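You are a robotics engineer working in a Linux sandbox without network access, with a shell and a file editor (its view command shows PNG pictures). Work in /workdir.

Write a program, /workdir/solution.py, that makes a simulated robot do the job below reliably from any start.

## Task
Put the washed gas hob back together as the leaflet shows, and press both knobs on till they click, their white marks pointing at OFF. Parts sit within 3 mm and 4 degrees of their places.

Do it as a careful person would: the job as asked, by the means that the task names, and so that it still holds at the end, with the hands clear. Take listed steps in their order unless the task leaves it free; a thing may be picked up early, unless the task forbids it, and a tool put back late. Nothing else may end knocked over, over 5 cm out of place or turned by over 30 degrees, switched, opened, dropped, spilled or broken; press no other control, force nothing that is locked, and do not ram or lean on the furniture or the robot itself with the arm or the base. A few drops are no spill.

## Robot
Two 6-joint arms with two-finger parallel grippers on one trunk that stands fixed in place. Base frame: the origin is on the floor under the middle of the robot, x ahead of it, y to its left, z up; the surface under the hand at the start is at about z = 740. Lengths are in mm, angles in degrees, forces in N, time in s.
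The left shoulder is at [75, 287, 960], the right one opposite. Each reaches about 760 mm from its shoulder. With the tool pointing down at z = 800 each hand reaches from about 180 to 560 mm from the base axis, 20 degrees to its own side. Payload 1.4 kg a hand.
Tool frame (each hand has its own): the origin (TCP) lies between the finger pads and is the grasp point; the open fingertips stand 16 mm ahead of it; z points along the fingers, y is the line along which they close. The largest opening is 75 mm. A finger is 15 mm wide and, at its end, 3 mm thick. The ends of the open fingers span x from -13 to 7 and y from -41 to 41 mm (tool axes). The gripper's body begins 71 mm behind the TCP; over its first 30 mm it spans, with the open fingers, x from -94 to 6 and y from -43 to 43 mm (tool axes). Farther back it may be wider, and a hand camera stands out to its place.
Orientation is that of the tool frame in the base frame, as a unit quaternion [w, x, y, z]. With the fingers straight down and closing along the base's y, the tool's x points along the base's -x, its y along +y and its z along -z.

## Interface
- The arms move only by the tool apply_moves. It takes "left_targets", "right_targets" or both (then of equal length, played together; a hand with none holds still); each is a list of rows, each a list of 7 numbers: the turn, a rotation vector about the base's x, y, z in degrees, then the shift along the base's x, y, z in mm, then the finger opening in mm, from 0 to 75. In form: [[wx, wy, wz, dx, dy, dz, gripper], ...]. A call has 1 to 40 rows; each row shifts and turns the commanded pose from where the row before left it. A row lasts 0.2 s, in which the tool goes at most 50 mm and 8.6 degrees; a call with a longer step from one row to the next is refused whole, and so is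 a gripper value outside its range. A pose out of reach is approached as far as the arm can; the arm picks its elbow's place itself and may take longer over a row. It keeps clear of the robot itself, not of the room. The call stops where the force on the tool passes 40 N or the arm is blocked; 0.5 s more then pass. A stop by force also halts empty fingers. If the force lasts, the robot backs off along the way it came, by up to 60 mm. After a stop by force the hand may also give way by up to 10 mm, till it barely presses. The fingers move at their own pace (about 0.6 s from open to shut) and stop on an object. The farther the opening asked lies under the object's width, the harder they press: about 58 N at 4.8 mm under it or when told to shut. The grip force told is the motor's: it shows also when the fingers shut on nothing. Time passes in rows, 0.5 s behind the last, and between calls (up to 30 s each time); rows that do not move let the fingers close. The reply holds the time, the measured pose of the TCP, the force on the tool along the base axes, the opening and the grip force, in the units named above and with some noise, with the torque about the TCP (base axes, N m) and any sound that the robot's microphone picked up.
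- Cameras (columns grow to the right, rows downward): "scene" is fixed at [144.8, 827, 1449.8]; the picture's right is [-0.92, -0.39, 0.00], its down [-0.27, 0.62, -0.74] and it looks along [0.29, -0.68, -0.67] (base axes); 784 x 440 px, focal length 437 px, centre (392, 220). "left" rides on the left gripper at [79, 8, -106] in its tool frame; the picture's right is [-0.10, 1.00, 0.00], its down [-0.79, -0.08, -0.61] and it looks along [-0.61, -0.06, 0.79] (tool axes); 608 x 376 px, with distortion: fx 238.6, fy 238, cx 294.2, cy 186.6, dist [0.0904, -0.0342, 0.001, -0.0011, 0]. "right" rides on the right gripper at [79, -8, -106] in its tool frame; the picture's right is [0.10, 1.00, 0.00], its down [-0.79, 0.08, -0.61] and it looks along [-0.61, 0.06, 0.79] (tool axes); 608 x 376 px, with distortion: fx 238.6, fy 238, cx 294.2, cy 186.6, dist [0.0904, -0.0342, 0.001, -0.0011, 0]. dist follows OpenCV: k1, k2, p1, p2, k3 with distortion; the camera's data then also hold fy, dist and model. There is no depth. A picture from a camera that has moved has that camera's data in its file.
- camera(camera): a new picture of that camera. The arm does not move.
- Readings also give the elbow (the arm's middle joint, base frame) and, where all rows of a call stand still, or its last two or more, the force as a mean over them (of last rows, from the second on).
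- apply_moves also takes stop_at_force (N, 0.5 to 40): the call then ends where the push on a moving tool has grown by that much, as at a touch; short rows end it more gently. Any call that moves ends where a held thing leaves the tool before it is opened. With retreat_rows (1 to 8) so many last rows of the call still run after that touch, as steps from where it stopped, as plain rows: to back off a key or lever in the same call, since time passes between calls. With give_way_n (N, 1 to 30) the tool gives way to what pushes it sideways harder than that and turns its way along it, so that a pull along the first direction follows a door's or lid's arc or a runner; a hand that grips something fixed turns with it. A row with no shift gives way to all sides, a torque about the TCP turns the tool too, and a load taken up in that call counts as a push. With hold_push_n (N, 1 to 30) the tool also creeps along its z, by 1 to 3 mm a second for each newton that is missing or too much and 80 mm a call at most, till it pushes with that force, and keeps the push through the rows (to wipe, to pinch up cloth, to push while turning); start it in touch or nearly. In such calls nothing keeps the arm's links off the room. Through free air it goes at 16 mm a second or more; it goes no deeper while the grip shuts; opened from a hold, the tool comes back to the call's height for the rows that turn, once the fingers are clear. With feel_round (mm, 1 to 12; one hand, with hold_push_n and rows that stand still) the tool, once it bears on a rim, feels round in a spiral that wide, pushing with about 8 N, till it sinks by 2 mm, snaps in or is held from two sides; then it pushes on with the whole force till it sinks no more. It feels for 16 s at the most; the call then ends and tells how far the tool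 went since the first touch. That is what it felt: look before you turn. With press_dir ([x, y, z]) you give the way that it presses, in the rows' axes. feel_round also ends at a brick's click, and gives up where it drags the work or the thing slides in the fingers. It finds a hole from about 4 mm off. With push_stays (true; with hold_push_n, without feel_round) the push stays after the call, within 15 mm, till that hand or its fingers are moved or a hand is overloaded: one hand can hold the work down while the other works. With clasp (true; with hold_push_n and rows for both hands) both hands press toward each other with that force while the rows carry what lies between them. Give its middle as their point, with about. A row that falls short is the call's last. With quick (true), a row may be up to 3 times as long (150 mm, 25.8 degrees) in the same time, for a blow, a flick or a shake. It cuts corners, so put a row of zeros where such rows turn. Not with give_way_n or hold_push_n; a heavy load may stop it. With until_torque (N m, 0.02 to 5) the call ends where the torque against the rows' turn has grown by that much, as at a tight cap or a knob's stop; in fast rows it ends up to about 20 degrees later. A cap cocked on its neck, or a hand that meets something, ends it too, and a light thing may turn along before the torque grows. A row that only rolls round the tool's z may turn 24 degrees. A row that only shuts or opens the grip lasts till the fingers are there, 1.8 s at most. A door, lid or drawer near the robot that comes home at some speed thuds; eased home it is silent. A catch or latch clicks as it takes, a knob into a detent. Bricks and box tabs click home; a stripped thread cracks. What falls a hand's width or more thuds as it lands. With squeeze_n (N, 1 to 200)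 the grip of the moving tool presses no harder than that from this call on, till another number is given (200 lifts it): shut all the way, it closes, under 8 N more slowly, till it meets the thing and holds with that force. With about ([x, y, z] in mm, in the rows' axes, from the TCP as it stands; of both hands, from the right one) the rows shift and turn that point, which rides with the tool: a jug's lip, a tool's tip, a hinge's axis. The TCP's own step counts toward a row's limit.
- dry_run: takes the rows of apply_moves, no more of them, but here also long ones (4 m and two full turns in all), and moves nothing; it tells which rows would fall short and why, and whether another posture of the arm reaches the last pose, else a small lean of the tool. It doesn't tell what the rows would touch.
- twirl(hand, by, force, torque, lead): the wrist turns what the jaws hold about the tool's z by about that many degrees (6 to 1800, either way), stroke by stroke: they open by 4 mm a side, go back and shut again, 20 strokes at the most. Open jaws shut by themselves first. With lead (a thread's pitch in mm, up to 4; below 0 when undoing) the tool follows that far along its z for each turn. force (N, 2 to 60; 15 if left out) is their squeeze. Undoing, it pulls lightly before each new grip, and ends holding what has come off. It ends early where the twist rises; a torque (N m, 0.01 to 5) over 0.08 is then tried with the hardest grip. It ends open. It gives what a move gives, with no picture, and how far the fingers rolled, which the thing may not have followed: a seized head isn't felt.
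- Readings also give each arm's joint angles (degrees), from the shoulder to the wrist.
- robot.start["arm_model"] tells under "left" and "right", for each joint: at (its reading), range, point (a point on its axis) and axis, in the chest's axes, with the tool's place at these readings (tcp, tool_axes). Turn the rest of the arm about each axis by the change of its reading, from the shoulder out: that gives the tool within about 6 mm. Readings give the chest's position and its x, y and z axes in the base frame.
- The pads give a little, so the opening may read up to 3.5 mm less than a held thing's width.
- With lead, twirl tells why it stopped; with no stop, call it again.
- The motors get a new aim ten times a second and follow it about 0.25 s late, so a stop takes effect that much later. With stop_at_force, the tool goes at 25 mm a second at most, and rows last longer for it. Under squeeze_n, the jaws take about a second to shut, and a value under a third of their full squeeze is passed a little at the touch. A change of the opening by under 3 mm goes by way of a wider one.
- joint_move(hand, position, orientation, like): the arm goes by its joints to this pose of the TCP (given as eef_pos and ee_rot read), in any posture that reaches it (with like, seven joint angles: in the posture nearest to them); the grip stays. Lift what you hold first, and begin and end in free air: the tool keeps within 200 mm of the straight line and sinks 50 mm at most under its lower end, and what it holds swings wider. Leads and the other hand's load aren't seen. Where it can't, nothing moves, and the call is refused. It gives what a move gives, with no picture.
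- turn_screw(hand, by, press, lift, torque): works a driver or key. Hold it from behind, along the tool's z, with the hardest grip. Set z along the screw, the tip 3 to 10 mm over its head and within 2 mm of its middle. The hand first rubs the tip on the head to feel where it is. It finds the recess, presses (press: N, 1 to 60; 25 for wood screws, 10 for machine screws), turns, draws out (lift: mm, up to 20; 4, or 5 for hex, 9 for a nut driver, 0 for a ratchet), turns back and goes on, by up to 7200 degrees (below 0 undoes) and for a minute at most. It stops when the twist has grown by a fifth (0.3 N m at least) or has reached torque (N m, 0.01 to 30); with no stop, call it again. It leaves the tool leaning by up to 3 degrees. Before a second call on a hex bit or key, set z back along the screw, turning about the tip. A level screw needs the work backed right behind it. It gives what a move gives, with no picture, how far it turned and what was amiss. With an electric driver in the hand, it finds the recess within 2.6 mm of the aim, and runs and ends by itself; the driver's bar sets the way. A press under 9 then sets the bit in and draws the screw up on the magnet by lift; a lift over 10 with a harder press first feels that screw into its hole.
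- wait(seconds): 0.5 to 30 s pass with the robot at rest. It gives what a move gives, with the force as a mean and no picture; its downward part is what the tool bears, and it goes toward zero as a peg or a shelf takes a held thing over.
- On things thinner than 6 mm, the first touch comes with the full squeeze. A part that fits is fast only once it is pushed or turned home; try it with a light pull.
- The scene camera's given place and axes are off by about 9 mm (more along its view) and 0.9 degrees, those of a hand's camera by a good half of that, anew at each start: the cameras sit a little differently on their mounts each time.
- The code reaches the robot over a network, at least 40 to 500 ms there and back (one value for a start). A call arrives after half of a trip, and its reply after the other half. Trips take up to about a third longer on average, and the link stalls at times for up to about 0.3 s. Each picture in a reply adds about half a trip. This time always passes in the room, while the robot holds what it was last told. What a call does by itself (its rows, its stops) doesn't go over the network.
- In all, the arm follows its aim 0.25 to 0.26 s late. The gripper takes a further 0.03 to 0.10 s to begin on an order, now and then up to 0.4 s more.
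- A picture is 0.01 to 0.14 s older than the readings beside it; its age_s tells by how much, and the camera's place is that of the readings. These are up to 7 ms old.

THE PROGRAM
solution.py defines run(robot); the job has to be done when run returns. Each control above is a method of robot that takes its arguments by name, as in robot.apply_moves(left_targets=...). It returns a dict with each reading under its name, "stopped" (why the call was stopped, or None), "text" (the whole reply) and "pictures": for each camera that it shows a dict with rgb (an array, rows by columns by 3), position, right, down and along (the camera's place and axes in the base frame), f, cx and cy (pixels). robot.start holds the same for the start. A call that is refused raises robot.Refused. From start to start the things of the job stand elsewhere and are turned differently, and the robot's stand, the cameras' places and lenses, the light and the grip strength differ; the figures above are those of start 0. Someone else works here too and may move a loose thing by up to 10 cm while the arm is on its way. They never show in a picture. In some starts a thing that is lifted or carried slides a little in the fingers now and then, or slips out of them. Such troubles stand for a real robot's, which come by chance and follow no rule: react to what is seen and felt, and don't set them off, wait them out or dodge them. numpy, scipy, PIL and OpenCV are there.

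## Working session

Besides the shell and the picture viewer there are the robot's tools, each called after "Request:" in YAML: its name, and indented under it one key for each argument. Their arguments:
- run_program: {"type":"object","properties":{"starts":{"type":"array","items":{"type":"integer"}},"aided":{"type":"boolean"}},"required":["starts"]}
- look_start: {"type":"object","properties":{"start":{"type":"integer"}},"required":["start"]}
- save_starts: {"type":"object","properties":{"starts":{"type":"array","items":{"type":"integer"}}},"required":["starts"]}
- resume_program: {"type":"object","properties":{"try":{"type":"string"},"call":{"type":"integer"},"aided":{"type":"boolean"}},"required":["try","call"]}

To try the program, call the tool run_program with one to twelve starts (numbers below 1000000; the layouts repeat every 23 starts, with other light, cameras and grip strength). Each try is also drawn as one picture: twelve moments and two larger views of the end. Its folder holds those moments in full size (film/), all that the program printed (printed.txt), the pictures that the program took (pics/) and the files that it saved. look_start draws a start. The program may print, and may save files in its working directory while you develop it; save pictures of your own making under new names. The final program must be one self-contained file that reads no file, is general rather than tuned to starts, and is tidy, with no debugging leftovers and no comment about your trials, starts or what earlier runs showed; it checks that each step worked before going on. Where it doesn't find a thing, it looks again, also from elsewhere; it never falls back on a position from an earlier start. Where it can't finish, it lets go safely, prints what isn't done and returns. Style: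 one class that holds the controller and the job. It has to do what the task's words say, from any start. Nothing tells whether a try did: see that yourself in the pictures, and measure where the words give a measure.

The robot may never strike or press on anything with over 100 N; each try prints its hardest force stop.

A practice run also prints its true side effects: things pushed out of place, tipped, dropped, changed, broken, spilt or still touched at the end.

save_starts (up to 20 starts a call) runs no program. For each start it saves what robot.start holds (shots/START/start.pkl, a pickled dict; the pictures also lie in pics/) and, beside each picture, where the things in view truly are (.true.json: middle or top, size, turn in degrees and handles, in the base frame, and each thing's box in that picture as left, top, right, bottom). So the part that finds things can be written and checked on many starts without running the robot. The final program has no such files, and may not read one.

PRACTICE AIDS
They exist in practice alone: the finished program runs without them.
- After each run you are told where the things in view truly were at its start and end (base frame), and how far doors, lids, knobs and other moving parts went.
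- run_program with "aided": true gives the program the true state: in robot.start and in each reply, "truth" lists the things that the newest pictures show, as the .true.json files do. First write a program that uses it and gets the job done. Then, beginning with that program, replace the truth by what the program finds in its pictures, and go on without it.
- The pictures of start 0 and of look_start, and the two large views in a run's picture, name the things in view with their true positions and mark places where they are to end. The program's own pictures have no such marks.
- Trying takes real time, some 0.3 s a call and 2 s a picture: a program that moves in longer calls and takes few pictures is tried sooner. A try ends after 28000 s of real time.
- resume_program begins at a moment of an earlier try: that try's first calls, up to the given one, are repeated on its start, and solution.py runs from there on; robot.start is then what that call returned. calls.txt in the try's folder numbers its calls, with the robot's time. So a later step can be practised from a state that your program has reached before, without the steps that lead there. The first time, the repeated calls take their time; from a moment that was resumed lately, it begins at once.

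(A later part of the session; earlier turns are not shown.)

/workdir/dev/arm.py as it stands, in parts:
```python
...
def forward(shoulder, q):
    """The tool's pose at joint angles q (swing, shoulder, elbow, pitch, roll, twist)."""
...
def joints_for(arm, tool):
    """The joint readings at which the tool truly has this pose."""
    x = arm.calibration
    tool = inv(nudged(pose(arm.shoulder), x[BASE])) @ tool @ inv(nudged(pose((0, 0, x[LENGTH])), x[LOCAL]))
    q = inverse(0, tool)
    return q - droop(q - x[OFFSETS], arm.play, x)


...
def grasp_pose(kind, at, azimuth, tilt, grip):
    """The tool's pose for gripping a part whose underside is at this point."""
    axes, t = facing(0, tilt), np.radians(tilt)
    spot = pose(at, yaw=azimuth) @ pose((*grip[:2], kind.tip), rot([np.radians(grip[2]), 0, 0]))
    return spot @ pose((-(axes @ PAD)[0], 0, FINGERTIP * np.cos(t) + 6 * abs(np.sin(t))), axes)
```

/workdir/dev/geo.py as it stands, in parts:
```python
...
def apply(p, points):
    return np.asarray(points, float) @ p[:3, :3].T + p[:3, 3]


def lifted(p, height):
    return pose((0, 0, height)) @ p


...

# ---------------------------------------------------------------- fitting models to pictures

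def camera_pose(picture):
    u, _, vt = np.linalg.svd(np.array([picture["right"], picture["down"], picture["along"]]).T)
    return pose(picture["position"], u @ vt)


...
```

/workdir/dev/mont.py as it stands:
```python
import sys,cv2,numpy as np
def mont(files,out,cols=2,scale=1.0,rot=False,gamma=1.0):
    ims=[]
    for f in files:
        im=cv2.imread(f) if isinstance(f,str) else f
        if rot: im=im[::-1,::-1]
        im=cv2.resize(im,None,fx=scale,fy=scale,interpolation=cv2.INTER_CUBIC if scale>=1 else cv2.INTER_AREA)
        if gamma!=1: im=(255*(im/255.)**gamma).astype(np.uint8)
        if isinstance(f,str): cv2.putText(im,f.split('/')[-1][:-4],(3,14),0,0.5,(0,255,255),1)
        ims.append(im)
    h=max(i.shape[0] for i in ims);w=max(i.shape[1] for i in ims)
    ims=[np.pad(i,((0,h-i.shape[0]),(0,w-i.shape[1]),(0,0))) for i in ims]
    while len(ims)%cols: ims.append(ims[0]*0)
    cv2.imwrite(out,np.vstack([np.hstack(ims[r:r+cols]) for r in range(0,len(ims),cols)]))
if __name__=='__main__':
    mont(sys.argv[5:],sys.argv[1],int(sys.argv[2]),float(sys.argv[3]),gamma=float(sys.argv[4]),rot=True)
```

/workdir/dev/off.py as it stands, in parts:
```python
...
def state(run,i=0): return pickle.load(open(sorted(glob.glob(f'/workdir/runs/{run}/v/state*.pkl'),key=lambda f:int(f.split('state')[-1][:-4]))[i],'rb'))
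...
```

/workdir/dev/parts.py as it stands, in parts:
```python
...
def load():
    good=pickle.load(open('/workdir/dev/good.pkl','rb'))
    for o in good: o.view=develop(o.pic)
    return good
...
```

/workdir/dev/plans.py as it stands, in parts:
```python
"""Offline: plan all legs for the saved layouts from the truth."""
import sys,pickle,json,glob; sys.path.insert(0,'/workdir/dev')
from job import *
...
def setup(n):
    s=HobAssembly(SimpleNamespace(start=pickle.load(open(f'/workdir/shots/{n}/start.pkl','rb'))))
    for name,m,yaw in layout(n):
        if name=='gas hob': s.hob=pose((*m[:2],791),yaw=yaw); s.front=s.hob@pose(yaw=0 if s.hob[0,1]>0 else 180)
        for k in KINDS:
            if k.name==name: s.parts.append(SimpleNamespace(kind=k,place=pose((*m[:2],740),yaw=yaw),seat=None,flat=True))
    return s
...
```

View /tmp/p.png

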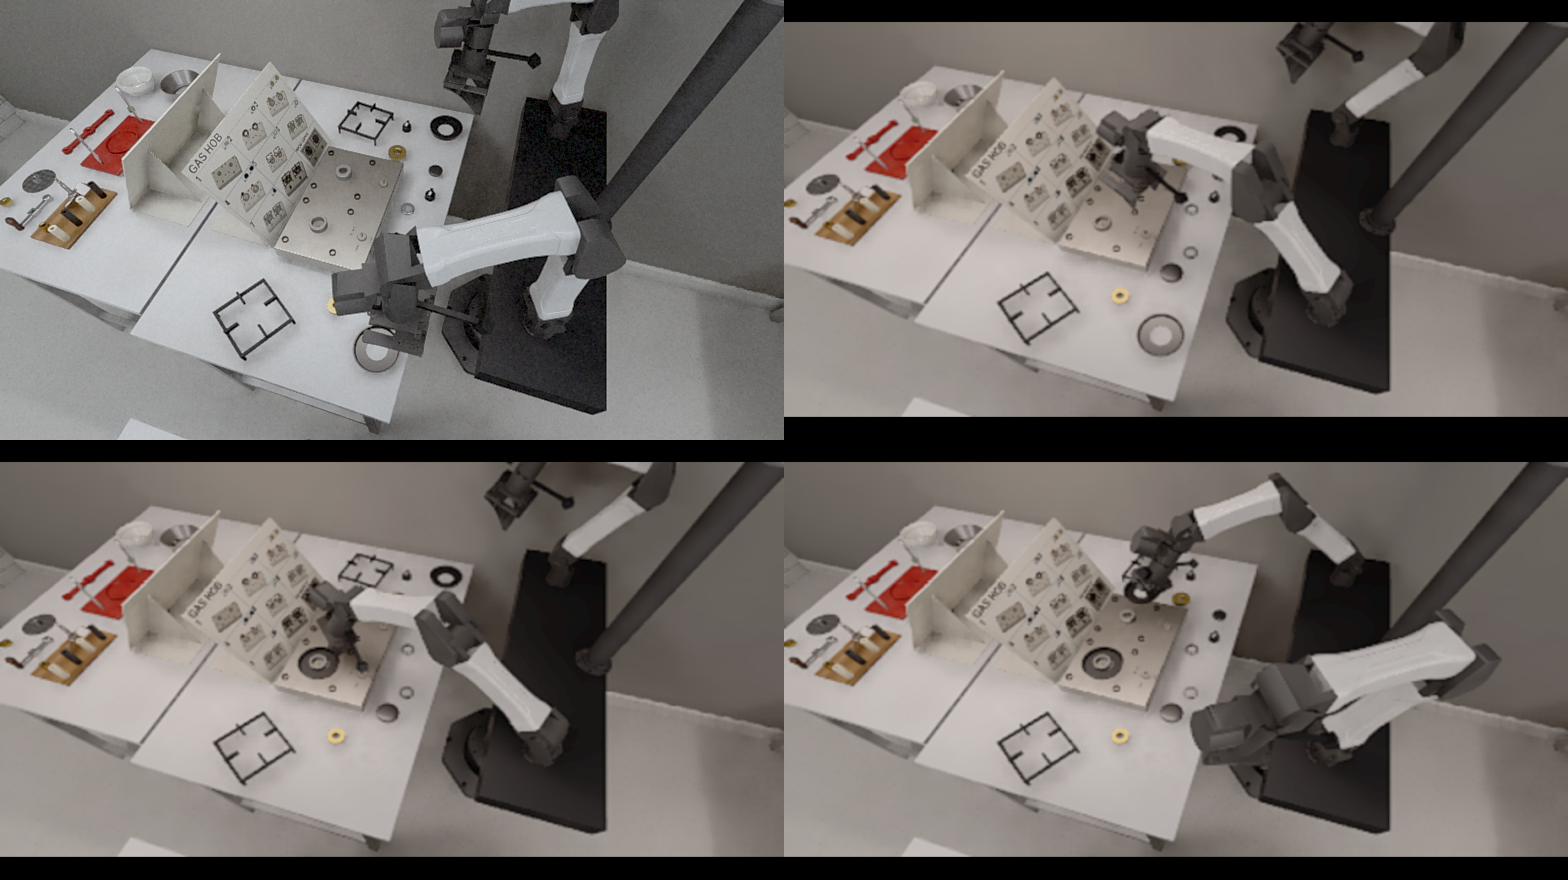

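```bash
cd /workdir; cat > /tmp/t.py <<'E'
import sys; sys.path.insert(0,'/workdir/dev')
from plans import *
ims=[]
for n in range(23):
    st=pickle.load(open(f'/workdir/shots/{n}/start.pkl','rb')); p=st['pictures']['scene']; s=setup(n)
    C=camera_pose(p); hob=s.hob[:3,3]
    # top view on the table plane, base axes, centred on the hob: x up, y left; 4 mm/px
    X,Y=np.meshgrid(np.arange(400,-480,-5.),np.arange(700,-800,-5.),indexing='ij')
    P=apply(inv(C),np.c_[X.ravel()+hob[0],Y.ravel()+hob[1],np.full(X.size,740)]); uv=P[:,:2]/P[:,2:]*p['f']+[p['cx'],p['cy']]
    im=cv2.remap(np.ascontiguousarray(p['rgb'][...,::-1]),uv.reshape(*X.shape,2).astype('f4'),None,cv2.INTER_LINEAR)
    im=((im/255.)**.6*255).astype('u1')
    for y in (500,-500,-600): cv2.line(im,(int((700-y)/5),0),(int((700-y)/5),12),(0,0,255),1);cv2.line(im,(int((700-y)/5),60),(int((700-y)/5),70),(0,0,255),1)
    cv2.putText(im,str(n),(3,14),0,.5,(0,255,255),1); ims.append(im)
ims+=[0*ims[0]]*2
cv2.imwrite('/tmp/p.png',np.vstack([np.hstack(ims[i:i+5]) for i in range(0,25,5)]))
p=pickle.load(open(f'/workdir/shots/5/start.pkl','rb'))['pictures']['scene']; C=camera_pose(p)
for u,v,z in ((474,113,740),(152,50,740),(620,257,0),(784,295,0),(390,420,740)):
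    r=C[:3,:3]@[(u-392)/p['f'],(v-220)/p['f'],1]; print(C[:3,3]+r*(z-C[2,3])/r[2])
E
python3 /tmp/t.py
```

```text
[ 319.18162935 -450.3119161   740.        ]
[1621.72652533 -446.39435413  740.        ]
[-510.03175204 -522.14430962    0.        ]
[-1219.89253834  -531.82989609     0.        ]
[321.1686928  549.47169829 740.        ]
```

View /tmp/p.png

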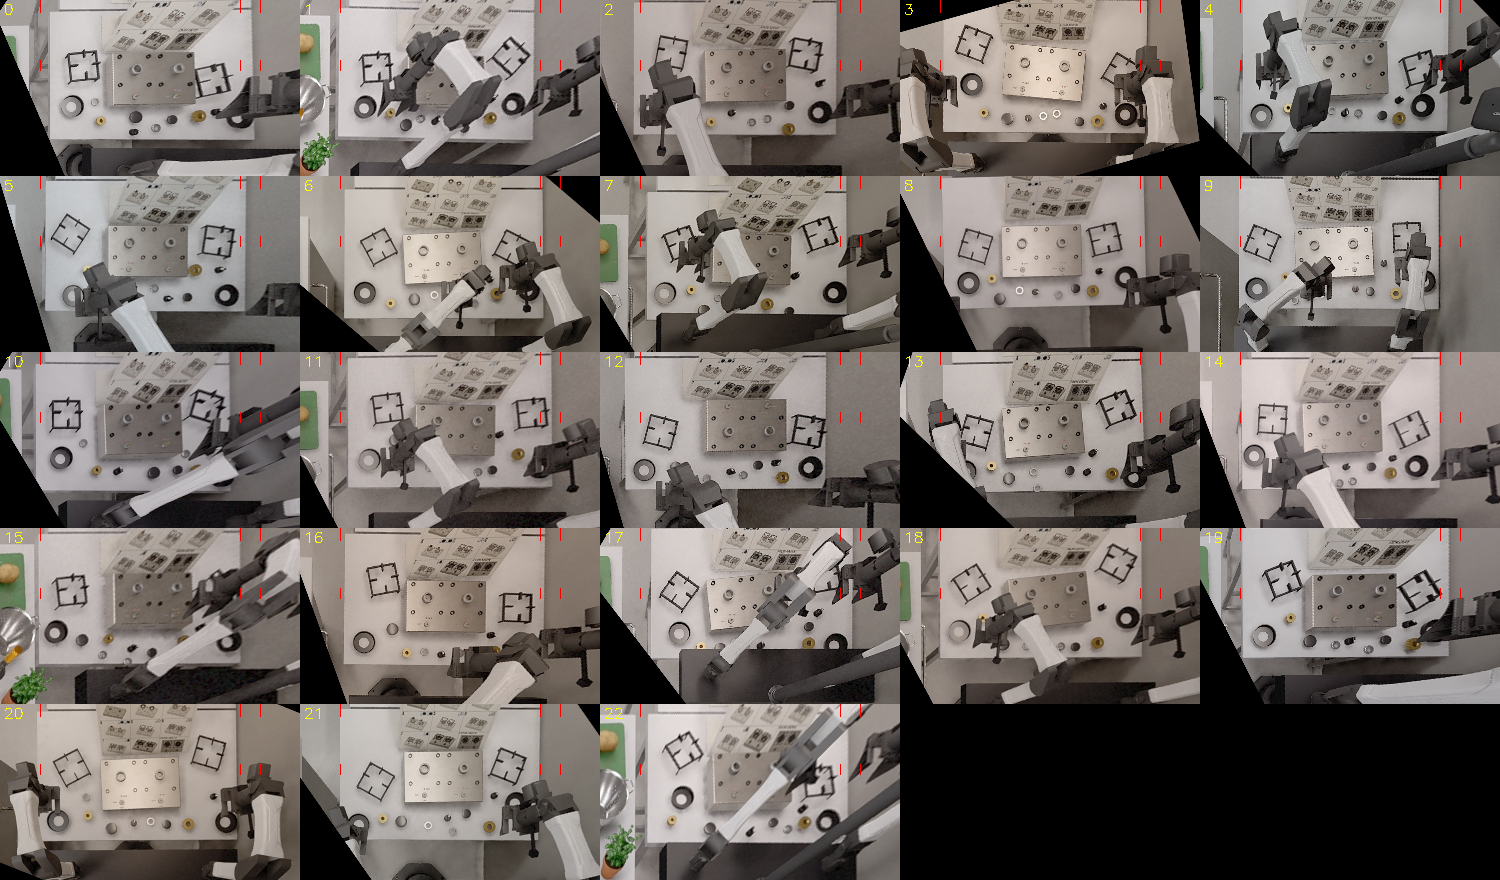

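```bash
cd /workdir; cat > /tmp/t.py <<'E'
import sys; sys.path.insert(0,'/workdir/dev')
from off import *
st=pickle.load(open('runs/025_start5/v/state64.pkl','rb')); arm=SimpleNamespace(**st['arms'][1])
ring=[p for p in st['parts'] if p['kind']==0 and p['seat'] is None][0]['place']; print(ring[:3,3], np.degrees(arm.q))
def pts(q):
    b=np.array([q[1],q[1]+q[2]-FOREARM_CRANK,q[1]+q[2]+q[3]]); L=np.array([UPPER_ARM,FOREARM,WRIST])
    r=SHOULDER_OFFSET+np.cumsum(L*np.sin(b)); z=960+np.cumsum(L*np.cos(b)); return np.c_[60+r*np.cos(q[0]),-300+r*np.sin(q[0]),z].round(0).tolist()
for az in (-10,30):
    T=lifted(grasp_pose(KINDS[0],ring[:3,3],az,34,(0,-51.4,15)),38); q=joints_for(arm,T); print(az,np.degrees(q),pts(q),T[:3,3])
for q in ([-19,11,138,-14,19,6],[-18,-2,113,29,21,12]): print(pts(np.radians(q)), forward(arm.shoulder,np.radians(q))[:3,3])
# outermost wrist places that passed without touching, all runs
import re
for f in sorted(glob.glob('runs/02[0-5]*/rec.pkl')):
    rec=[r for r in pickle.load(open(f,'rb')) if r['side']==-1]
    if rec:
        ys=[min(p[1] for p in pts(r['q'])) for r in rec]; i=np.argmin(ys); s=state(f.split('/')[1]); print(f,min(ys),pts(rec[i]['q'])[1:],'hob y',s['hob'][1,3].round())
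E
python3 /tmp/t.py; python3 - <<'E'
import cv2,numpy as np
im=cv2.imread('/workdir/shots/5/pics/000_right.png'); im2=cv2.imread('/workdir/runs/025_start5/v/013.png');im3=cv2.imread('/workdir/runs/025_start5/v/014.png');im4=cv2.imread('/workdir/runs/025_start5/v/028.png')
cv2.imwrite('/tmp/p.png',((np.vstack([np.hstack([im[::-1,::-1],im2[::-1,::-1]]),np.hstack([im3[::-1,::-1],im4[::-1,::-1]])])/255.)**.6*255).astype('u1'))
E
```

```text
[ 376.58 -339.86  739.78] [-11.   -21.9  112.52  75.97  -3.3   -6.9 ]
-10 [-24.58  14.88 140.18  -4.53  19.37   5.77] [[140.0, -337.0, 1215.0], [283.0, -402.0, 1018.0], [316.0, -417.0, 954.0]] [ 360.57 -393.68  799.65]
30 [-23.94  30.59 112.63  27.86  34.07  47.48] [[201.0, -363.0, 1187.0], [379.0, -442.0, 1027.0], [390.0, -446.0, 954.0]] [ 398.91 -391.38  799.65]
[[127.0, -323.0, 1219.0], [294.0, -381.0, 1040.0], [344.0, -398.0, 988.0]] [ 437.52 -377.09  844.09]
[[70.0, -303.0, 1224.0], [308.0, -381.0, 1192.0], [353.0, -395.0, 1135.0]] [ 435.25 -367.98  985.76]Traceback (most recent call last):
  File "/tmp/t.py", line 16, in <module>
    ys=[min(p[1] for p in pts(r['q'])) for r in rec]; i=np.argmin(ys); s=state(f.split('/')[1]); print(f,min(ys),pts(rec[i]['q'])[1:],'hob y',s['hob'][1,3].round())
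                                                                         ~~~~~^^^^^^^^^^^^^^^^^
  File "/workdir/dev/off.py", line 15, in state
    def state(run,i=0): return pickle.load(open(sorted(glob.glob(f'/workdir/runs/{run}/v/state*.pkl'),key=lambda f:int(f.split('state')[-1][:-4]))[i],'rb'))
                                                ~~~~~~~~~~~~~~~~~~~~~~~~~~~~~~~~~~~~~~~~~~~~~~~~~~~~~~~~~~~~~~~~~~~~~~~~~~~~~~~~~~~~~~~~~~~~~~~~~~^^^
IndexError: list index out of range
```

View /tmp/p.png

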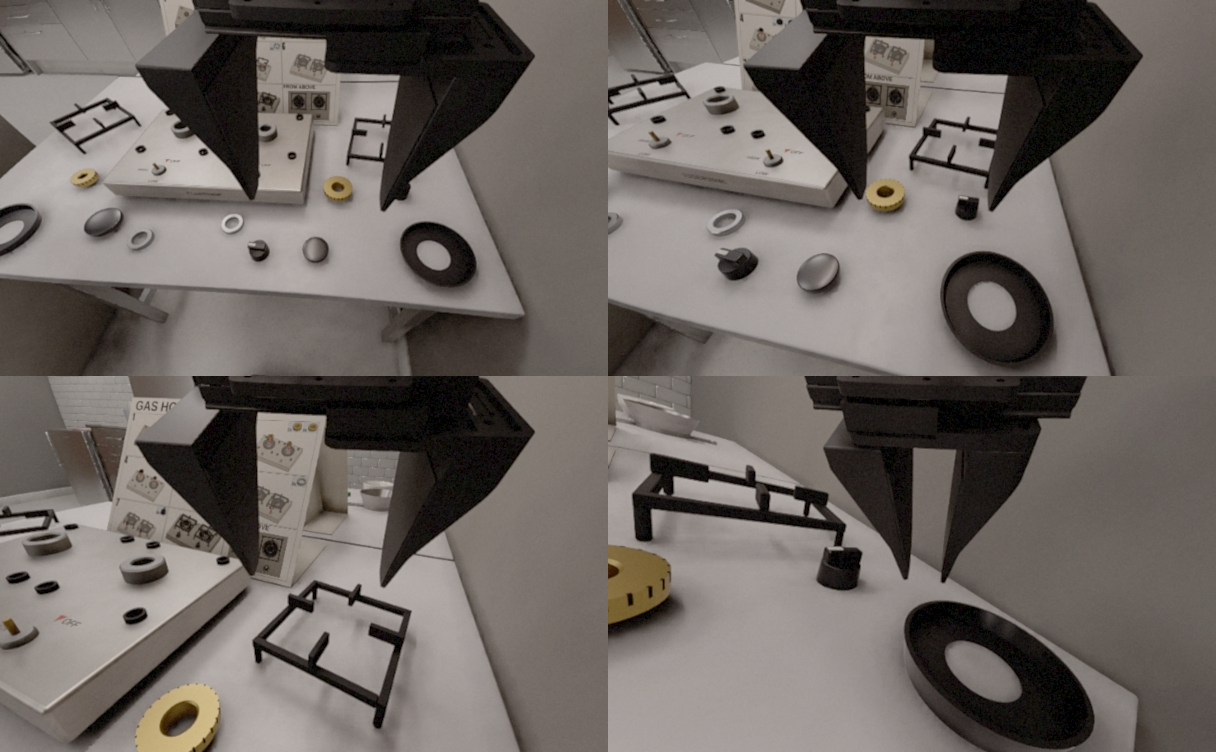

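```bash
cd /workdir; dev/lg 025_start17 124 200 "cross|trim" | grep -v " look " | cut -c1-118 | head -90
```

```text
124 examine large burner crown q 0.60 share 0.60 n 92 [0 0.3 0.4 | 0.2 -0.2 0.0]
124 examine large burner crown q 0.59 share 0.59 n 92 [-0.1 0.3 0.7 | 0.7 -0.5 -0.0]
124 SEATED large burner crown True [0 0.3 0.4 | 0.2 -0.2 -0.0]
124 INSTALL small burner crown 0 real 281 cpu 66
124 PLAN small burner crown left grip (0, 0, 0) tilt -26 az 40 -> 66 cost 5.6 final [442.2 10.3 802.] 0.3s
126 examine small burner crown q 0.82 share 0.82 n 81 [-0.1 0.1 -0.1 | 0 0 0.0]
127 drive [-1.8 -0.5 -17.4] err [0.5 -1. 0.1] bias [0.1 -0.1 -0.1 0.1 -0.1 0.]
128 drive [-0.3 -0.7 -19.4] err [-0.4 0.9 0.8] bias [0.1 -0.1 -0.1 -0. -0.1 0.]
129 examine small burner crown q 0.82 share 0.82 n 79 [0.7 0.1 0.2 | 0 0 0.0]
130 fingers 0 42.2 moved [-0.8 -0.4 -0.6]
131 drive [0.2 1. 25.1] err [0.5 -1. -0.6] bias [0.1 -0.1 -0.1 0. -0.1 0.]
132 load q 0.97 0.00 [-0.3 -0.1 -0.2 | -0.2 0.6 0.0] 
132 PUT small burner crown True
135 load q 0.65 0.66 [0.2 0.4 0 | -0.1 0.1 0.0] off [0.9 0.8 33.8 | 0.2 -0.7 0.0]
136 drive [1.1 -2.8 -17.7] err [1.6 0.2 0.9] bias [0.1 -0.1 0.2 -0.1 -0.1 0.]
137 load q 0.65 0.78 SLID [-0.3 0 1.6 | -1.4 0.5 -0.0] off [1.6 -3.2 18.7 | -2.0 -0.3 0.0]
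138 drive [-0.4 0.3 -0.6] err [0.4 0.3 -0.6] bias [0.1 -0.1 0.2 0.1 -0. 0.]
139 load q 0.69 0.76 [0 0 0.1 | -0.1 -0.1 -0.0] off [2.2 -2.8 17.3 | -2.1 -0.7 0.1]
140 press [-3.1 0.8 -22.8] err [0.8 -0.8 7.5] bias [0.1 -0.1 0.2 0.1 -0. 0.] F [0.8 0. 2.8]
141 press [-0.1 -0. -8.] err [-0.2 -0.4 8.] bias [0.1 -0.1 0.2 0.1 -0. 0.] F [2.1 0.9 3.6]
142 load q 0.56 0.81 SLID [-1.0 -0.6 3.4 | -0.7 -0.8 0.0] off [-1.1 -1.5 6.0 | -2.2 0.2 0.3]
143 drive [0.6 1.3 21.9] err [-1.1 0.2 1.3] bias [-0. -0.1 0.1 0.1 0.1 0.]
144 load q 0.55 0.68 SLID [0.1 0.4 -1.1 | -0.3 1.9 -0.0] off [0 1.0 26.8 | -0.4 2.0 0.1]
145 drive [1.9 -2.1 -10.8] err [-0.9 0.3 -3.6] bias [-0.1 -0.3 0.1 0.1 0.1 -0.]
146 load q 0.66 0.00 [0 0 -0.1 | 0.1 0.1 -0.0] off [0.4 -0.3 12.1 | -0.2 -0.2 0.1]
147 drive [0.7 -0.3 0.1] err [-0.3 0.2 -1.5] bias [-0.1 -0.3 0.1 0.2 0.1 -0.]
148 load q 0.67 0.00 [0 0 0 | 0 -0.1 0.0] off [0.7 -0.8 10.9 | -0.4 -0.5 0.1]
149 drive [1.8 0. 5.2] err [0.3 -1.1 -0.4] bias [-0.1 -0.3 0.2 0.2 0.1 -0.]
150 load q 0.74 0.00 [0 -0.1 -0.1 | 0 0.2 -0.0] off [2.2 -2.8 16.2 | -0.6 -0.8 -0.1]
151 drive [-1.3 0.2 0.1] err [-0.1 0.5 0.1] bias [-0.1 -0.3 0.2 0.2 0.1 -0.]
152 load q 0.76 0.00 [0 -0.1 0 | 0 0 0.0] off [1.3 -2.0 16.0 | -0.3 -0.8 0.0]
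153 press [-2.5 1.1 -21.9] err [1.2 -1.1 10.3] bias [-0.1 -0.3 0.2 0.2 0.1 -0.] F [0.9 1. 3.1]
154 load q 0.72 0.00 [0 -0.3 0 | -0.1 0 -0.0] off [-0.6 -1.2 5.6 | 0 0.1 -0.1]
155 drive [-0.8 0.7 21.7] err [-1.5 2.1 -2.9] bias [-0.1 -0.4 0.1 0.1 0.1 -0.]
156 load q 0.67 0.00 [0.1 -0.1 0 | -0.2 0 0.0] off [-2.7 1.6 22.9 | 0.4 0.6 0.0]
157 drive [5.2 -0.7 -6.7] err [0.3 -1.1 1.5] bias [-0.1 -0.4 0.2 -0. 0.1 -0.]
158 load q 0.82 0.00 [0.2 -0.1 -0.1 | 0 -0.1 0.0] off [1.6 -2.6 18.6 | -0.7 -0.5 0.0]
159 press [-2.6 2. -23.9] err [0.7 -1.7 10.6] bias [-0.1 -0.4 0.2 -0. 0.1 -0.] F [0.5 1.6 4.2]
160 load q 0.57 0.80 SLID [-1.2 -0.9 2.2 | -2.3 1.5 0.0] off [-1.7 -1.8 8.0 | -2.4 1.9 0.1]
161 drive [0.5 1.4 20.2] err [-2.2 0.9 -1.2] bias [-0.1 -0.3 -0.1 0.1 0.2 -0.]
162 load q 0.55 0.72 SLID [1.1 0.8 -1.5 | 1.7 -1.7 0.0] off [1.1 3.0 24.0 | 1.9 -1.6 0.1]
163 drive [1.9 -3.7 -8.5] err [0.6 1. 0.8] bias [-0.1 -0.2 -0.1 0.1 0. -0.]
164 load q 0.72 0.00 [0.1 -0.2 0 | -0.1 0.1 0.0] off [0.5 -2.1 17.2 | -0.8 -0.7 -0.2]
165 drive [1.6 1. -0.6] err [0.9 -0.9 0.5] bias [-0.1 -0.2 -0.1 0.2 0. -0.]
166 load q 0.65 0.00 [0 0 -0.1 | -0.1 0.1 -0.0] off [2.3 -3.3 16.6 | -0.9 -1.3 -0.3]
167 drive [-0.7 1.3 -0.1] err [-0.6 0.5 -0.7] bias [-0.1 -0.2 -0.1 0.1 -0.1 -0.]
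168 load q 0.66 0.00 [0.1 -0.1 0 | -0.1 0.1 0.0] off [2.4 -1.0 15.5 | -0.2 -1.4 -0.2]
169 drive [-0.4 -0.9 0.8] err [-0.5 -0.4 -0.3] bias [-0.1 -0.2 -0.1 0.1 -0.1 -0.]
170 load q 0.68 0.00 [0 -0.1 0 | -0.1 0 0.0] off [1.2 -1.4 16.0 | -0.3 -1.2 -0.3]
171 press [-2.5 1. -21.6] err [1.2 -1.9 11.] bias [-0.1 -0.2 -0.1 0.1 -0.1 -0.] F [1.5 0.4 4.]
172 load q 0.68 0.00 [-0.1 -0.2 0 | -0.1 0 -0.0] off [-0.9 -1.2 6.4 | -0.2 -0.2 -0.2]
173 drive [-1.1 -0.1 20.8] err [-0.2 2.2 -2.] bias [-0.1 -0.4 -0.1 0. -0.1 -0.]
173 TROUBLE the small burner crown does not go down into its place
173 RECOVER left small burner crown 42.2
174 drive [0.1 0.3 30.5] err [-2. 0.3 -1.7] bias [-0.1 -0.3 -0.4 0.1 -0.1 -0.]
174 PUT small burner crown False
177 load q 0.68 0.00 [0.3 -0.2 -0.1 | 0.1 0.4 -0.0] off [4.5 0.6 25.5 | 0.4 -0.3 0.3]
178 drive [8.1 4.6 -17.2] err [1.5 -0.2 0.1] bias [-0.1 -0.2 -0.1 -0. -0.1 -0.2]
179 load q 0.57 0.82 SLID [0.2 -0.5 -3.4 | -0.7 1.4 0.0] off [15.6 5.4 5.0 | 0.7 -2.7 0.4]
180 drive [-3.2 -1.1 2.5] err [2.8 1.4 0.9] bias [-0.1 -0.1 0. -0. -0.1 -0.2]
181 load q 0.90 0.00 [0.2 -0.1 -0.2 | -0.1 0.1 0.0] off [16.0 5.8 8.1 | 1.3 -3.9 0.1]
182 drive [-3.7 -1.4 -0.8] err [-0.3 1.1 -0.1] bias [-0. -0.1 -0.1 0. -0.1 -0.2]
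183 load q 0.80 0.00 [0.1 -0.1 -0.1 | 0 0.1 -0.0] off [11.7 5.4 7.2 | 1.3 -3.4 0.1]
184 drive [1.2 -0.3 0.5] err [1. 1.7 0.6] bias [0. -0.1 0. -0. -0.1 -0.2]
185 load q 0.86 0.00 [0.1 -0.1 -0.1 | 0 0.1 -0.0] off [14.1 6.9 8.3 | 1.5 -3.7 0.0]
186 drive [-1.5 -2.1 -0.9] err [0.8 1.3 0.2] bias [0. -0.1 0.1 -0.1 -0.1 -0.2]
187 load q 0.81 0.00 [0.1 0 -0.1 | -0.1 0.1 -0.0] off [13.4 6.1 7.5 | 1.3 -3.4 0.1]
188 drive [-0.7 -1.4 0.1] err [0.7 1.5 -0.] bias [0.1 -0.1 0.1 0. -0.1 -0.2]
189 load q 0.86 0.00 [0.2 -0.1 -0.2 | 0 0.2 -0.0] off [13.6 6.2 7.5 | 1.6 -3.7 0.0]
190 drive [-1. -1.5 -0.1] err [-0.2 1.8 -0.8] bias [-0. -0.2 0. 0.1 -0.1 -0.2]
191 load q 0.86 0.00 [0.1 -0.1 -0.2 | -0.1 0.2 0.0] off [12.3 6.4 6.6 | 1.3 -3.4 0.3]
192 drive [0.4 -1.5 1.] err [-0.1 2. -0.5] bias [-0. -0.2 0. 0.2 -0.1 -0.2]
193 press [-13.7 -4.9 -12.3] err [3. -0.5 6.6] bias [-0. -0.2 0. 0.2 -0.1 -0.2] F [0.4 0.5 8.1]
194 load q 0.83 0.00 [0.2 0 -0.2 | -0.1 0.2 -0.0] off [0.5 0.7 1.9 | -0.6 0.5 0.1]
196 fingers 58 58.2 moved [-0. 0.1 0.]
197 drive [-0.2 0.2 34.2] err [-1.5 -1.3 0.9] bias [-0. -0.3 0.1 -0.1 -0.1 -0.2]
197 RECOVER right None 72.0
197 PLAN small burner crown left grip (0, 0, 0) tilt -19 az -40 -> 56 cost 7.3 final [442.2 10.3 802.] 1.2s
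199 examine small burner crown q 0.00 share 0.00 n 0 [0 0 0 | 0 0 0.0]
199 TROUBLE the small burner crown is not where it was
199 RECOVER left None 66.2
200 fingers 75 75.0 moved [-1.4 0.1 -0.2]
```

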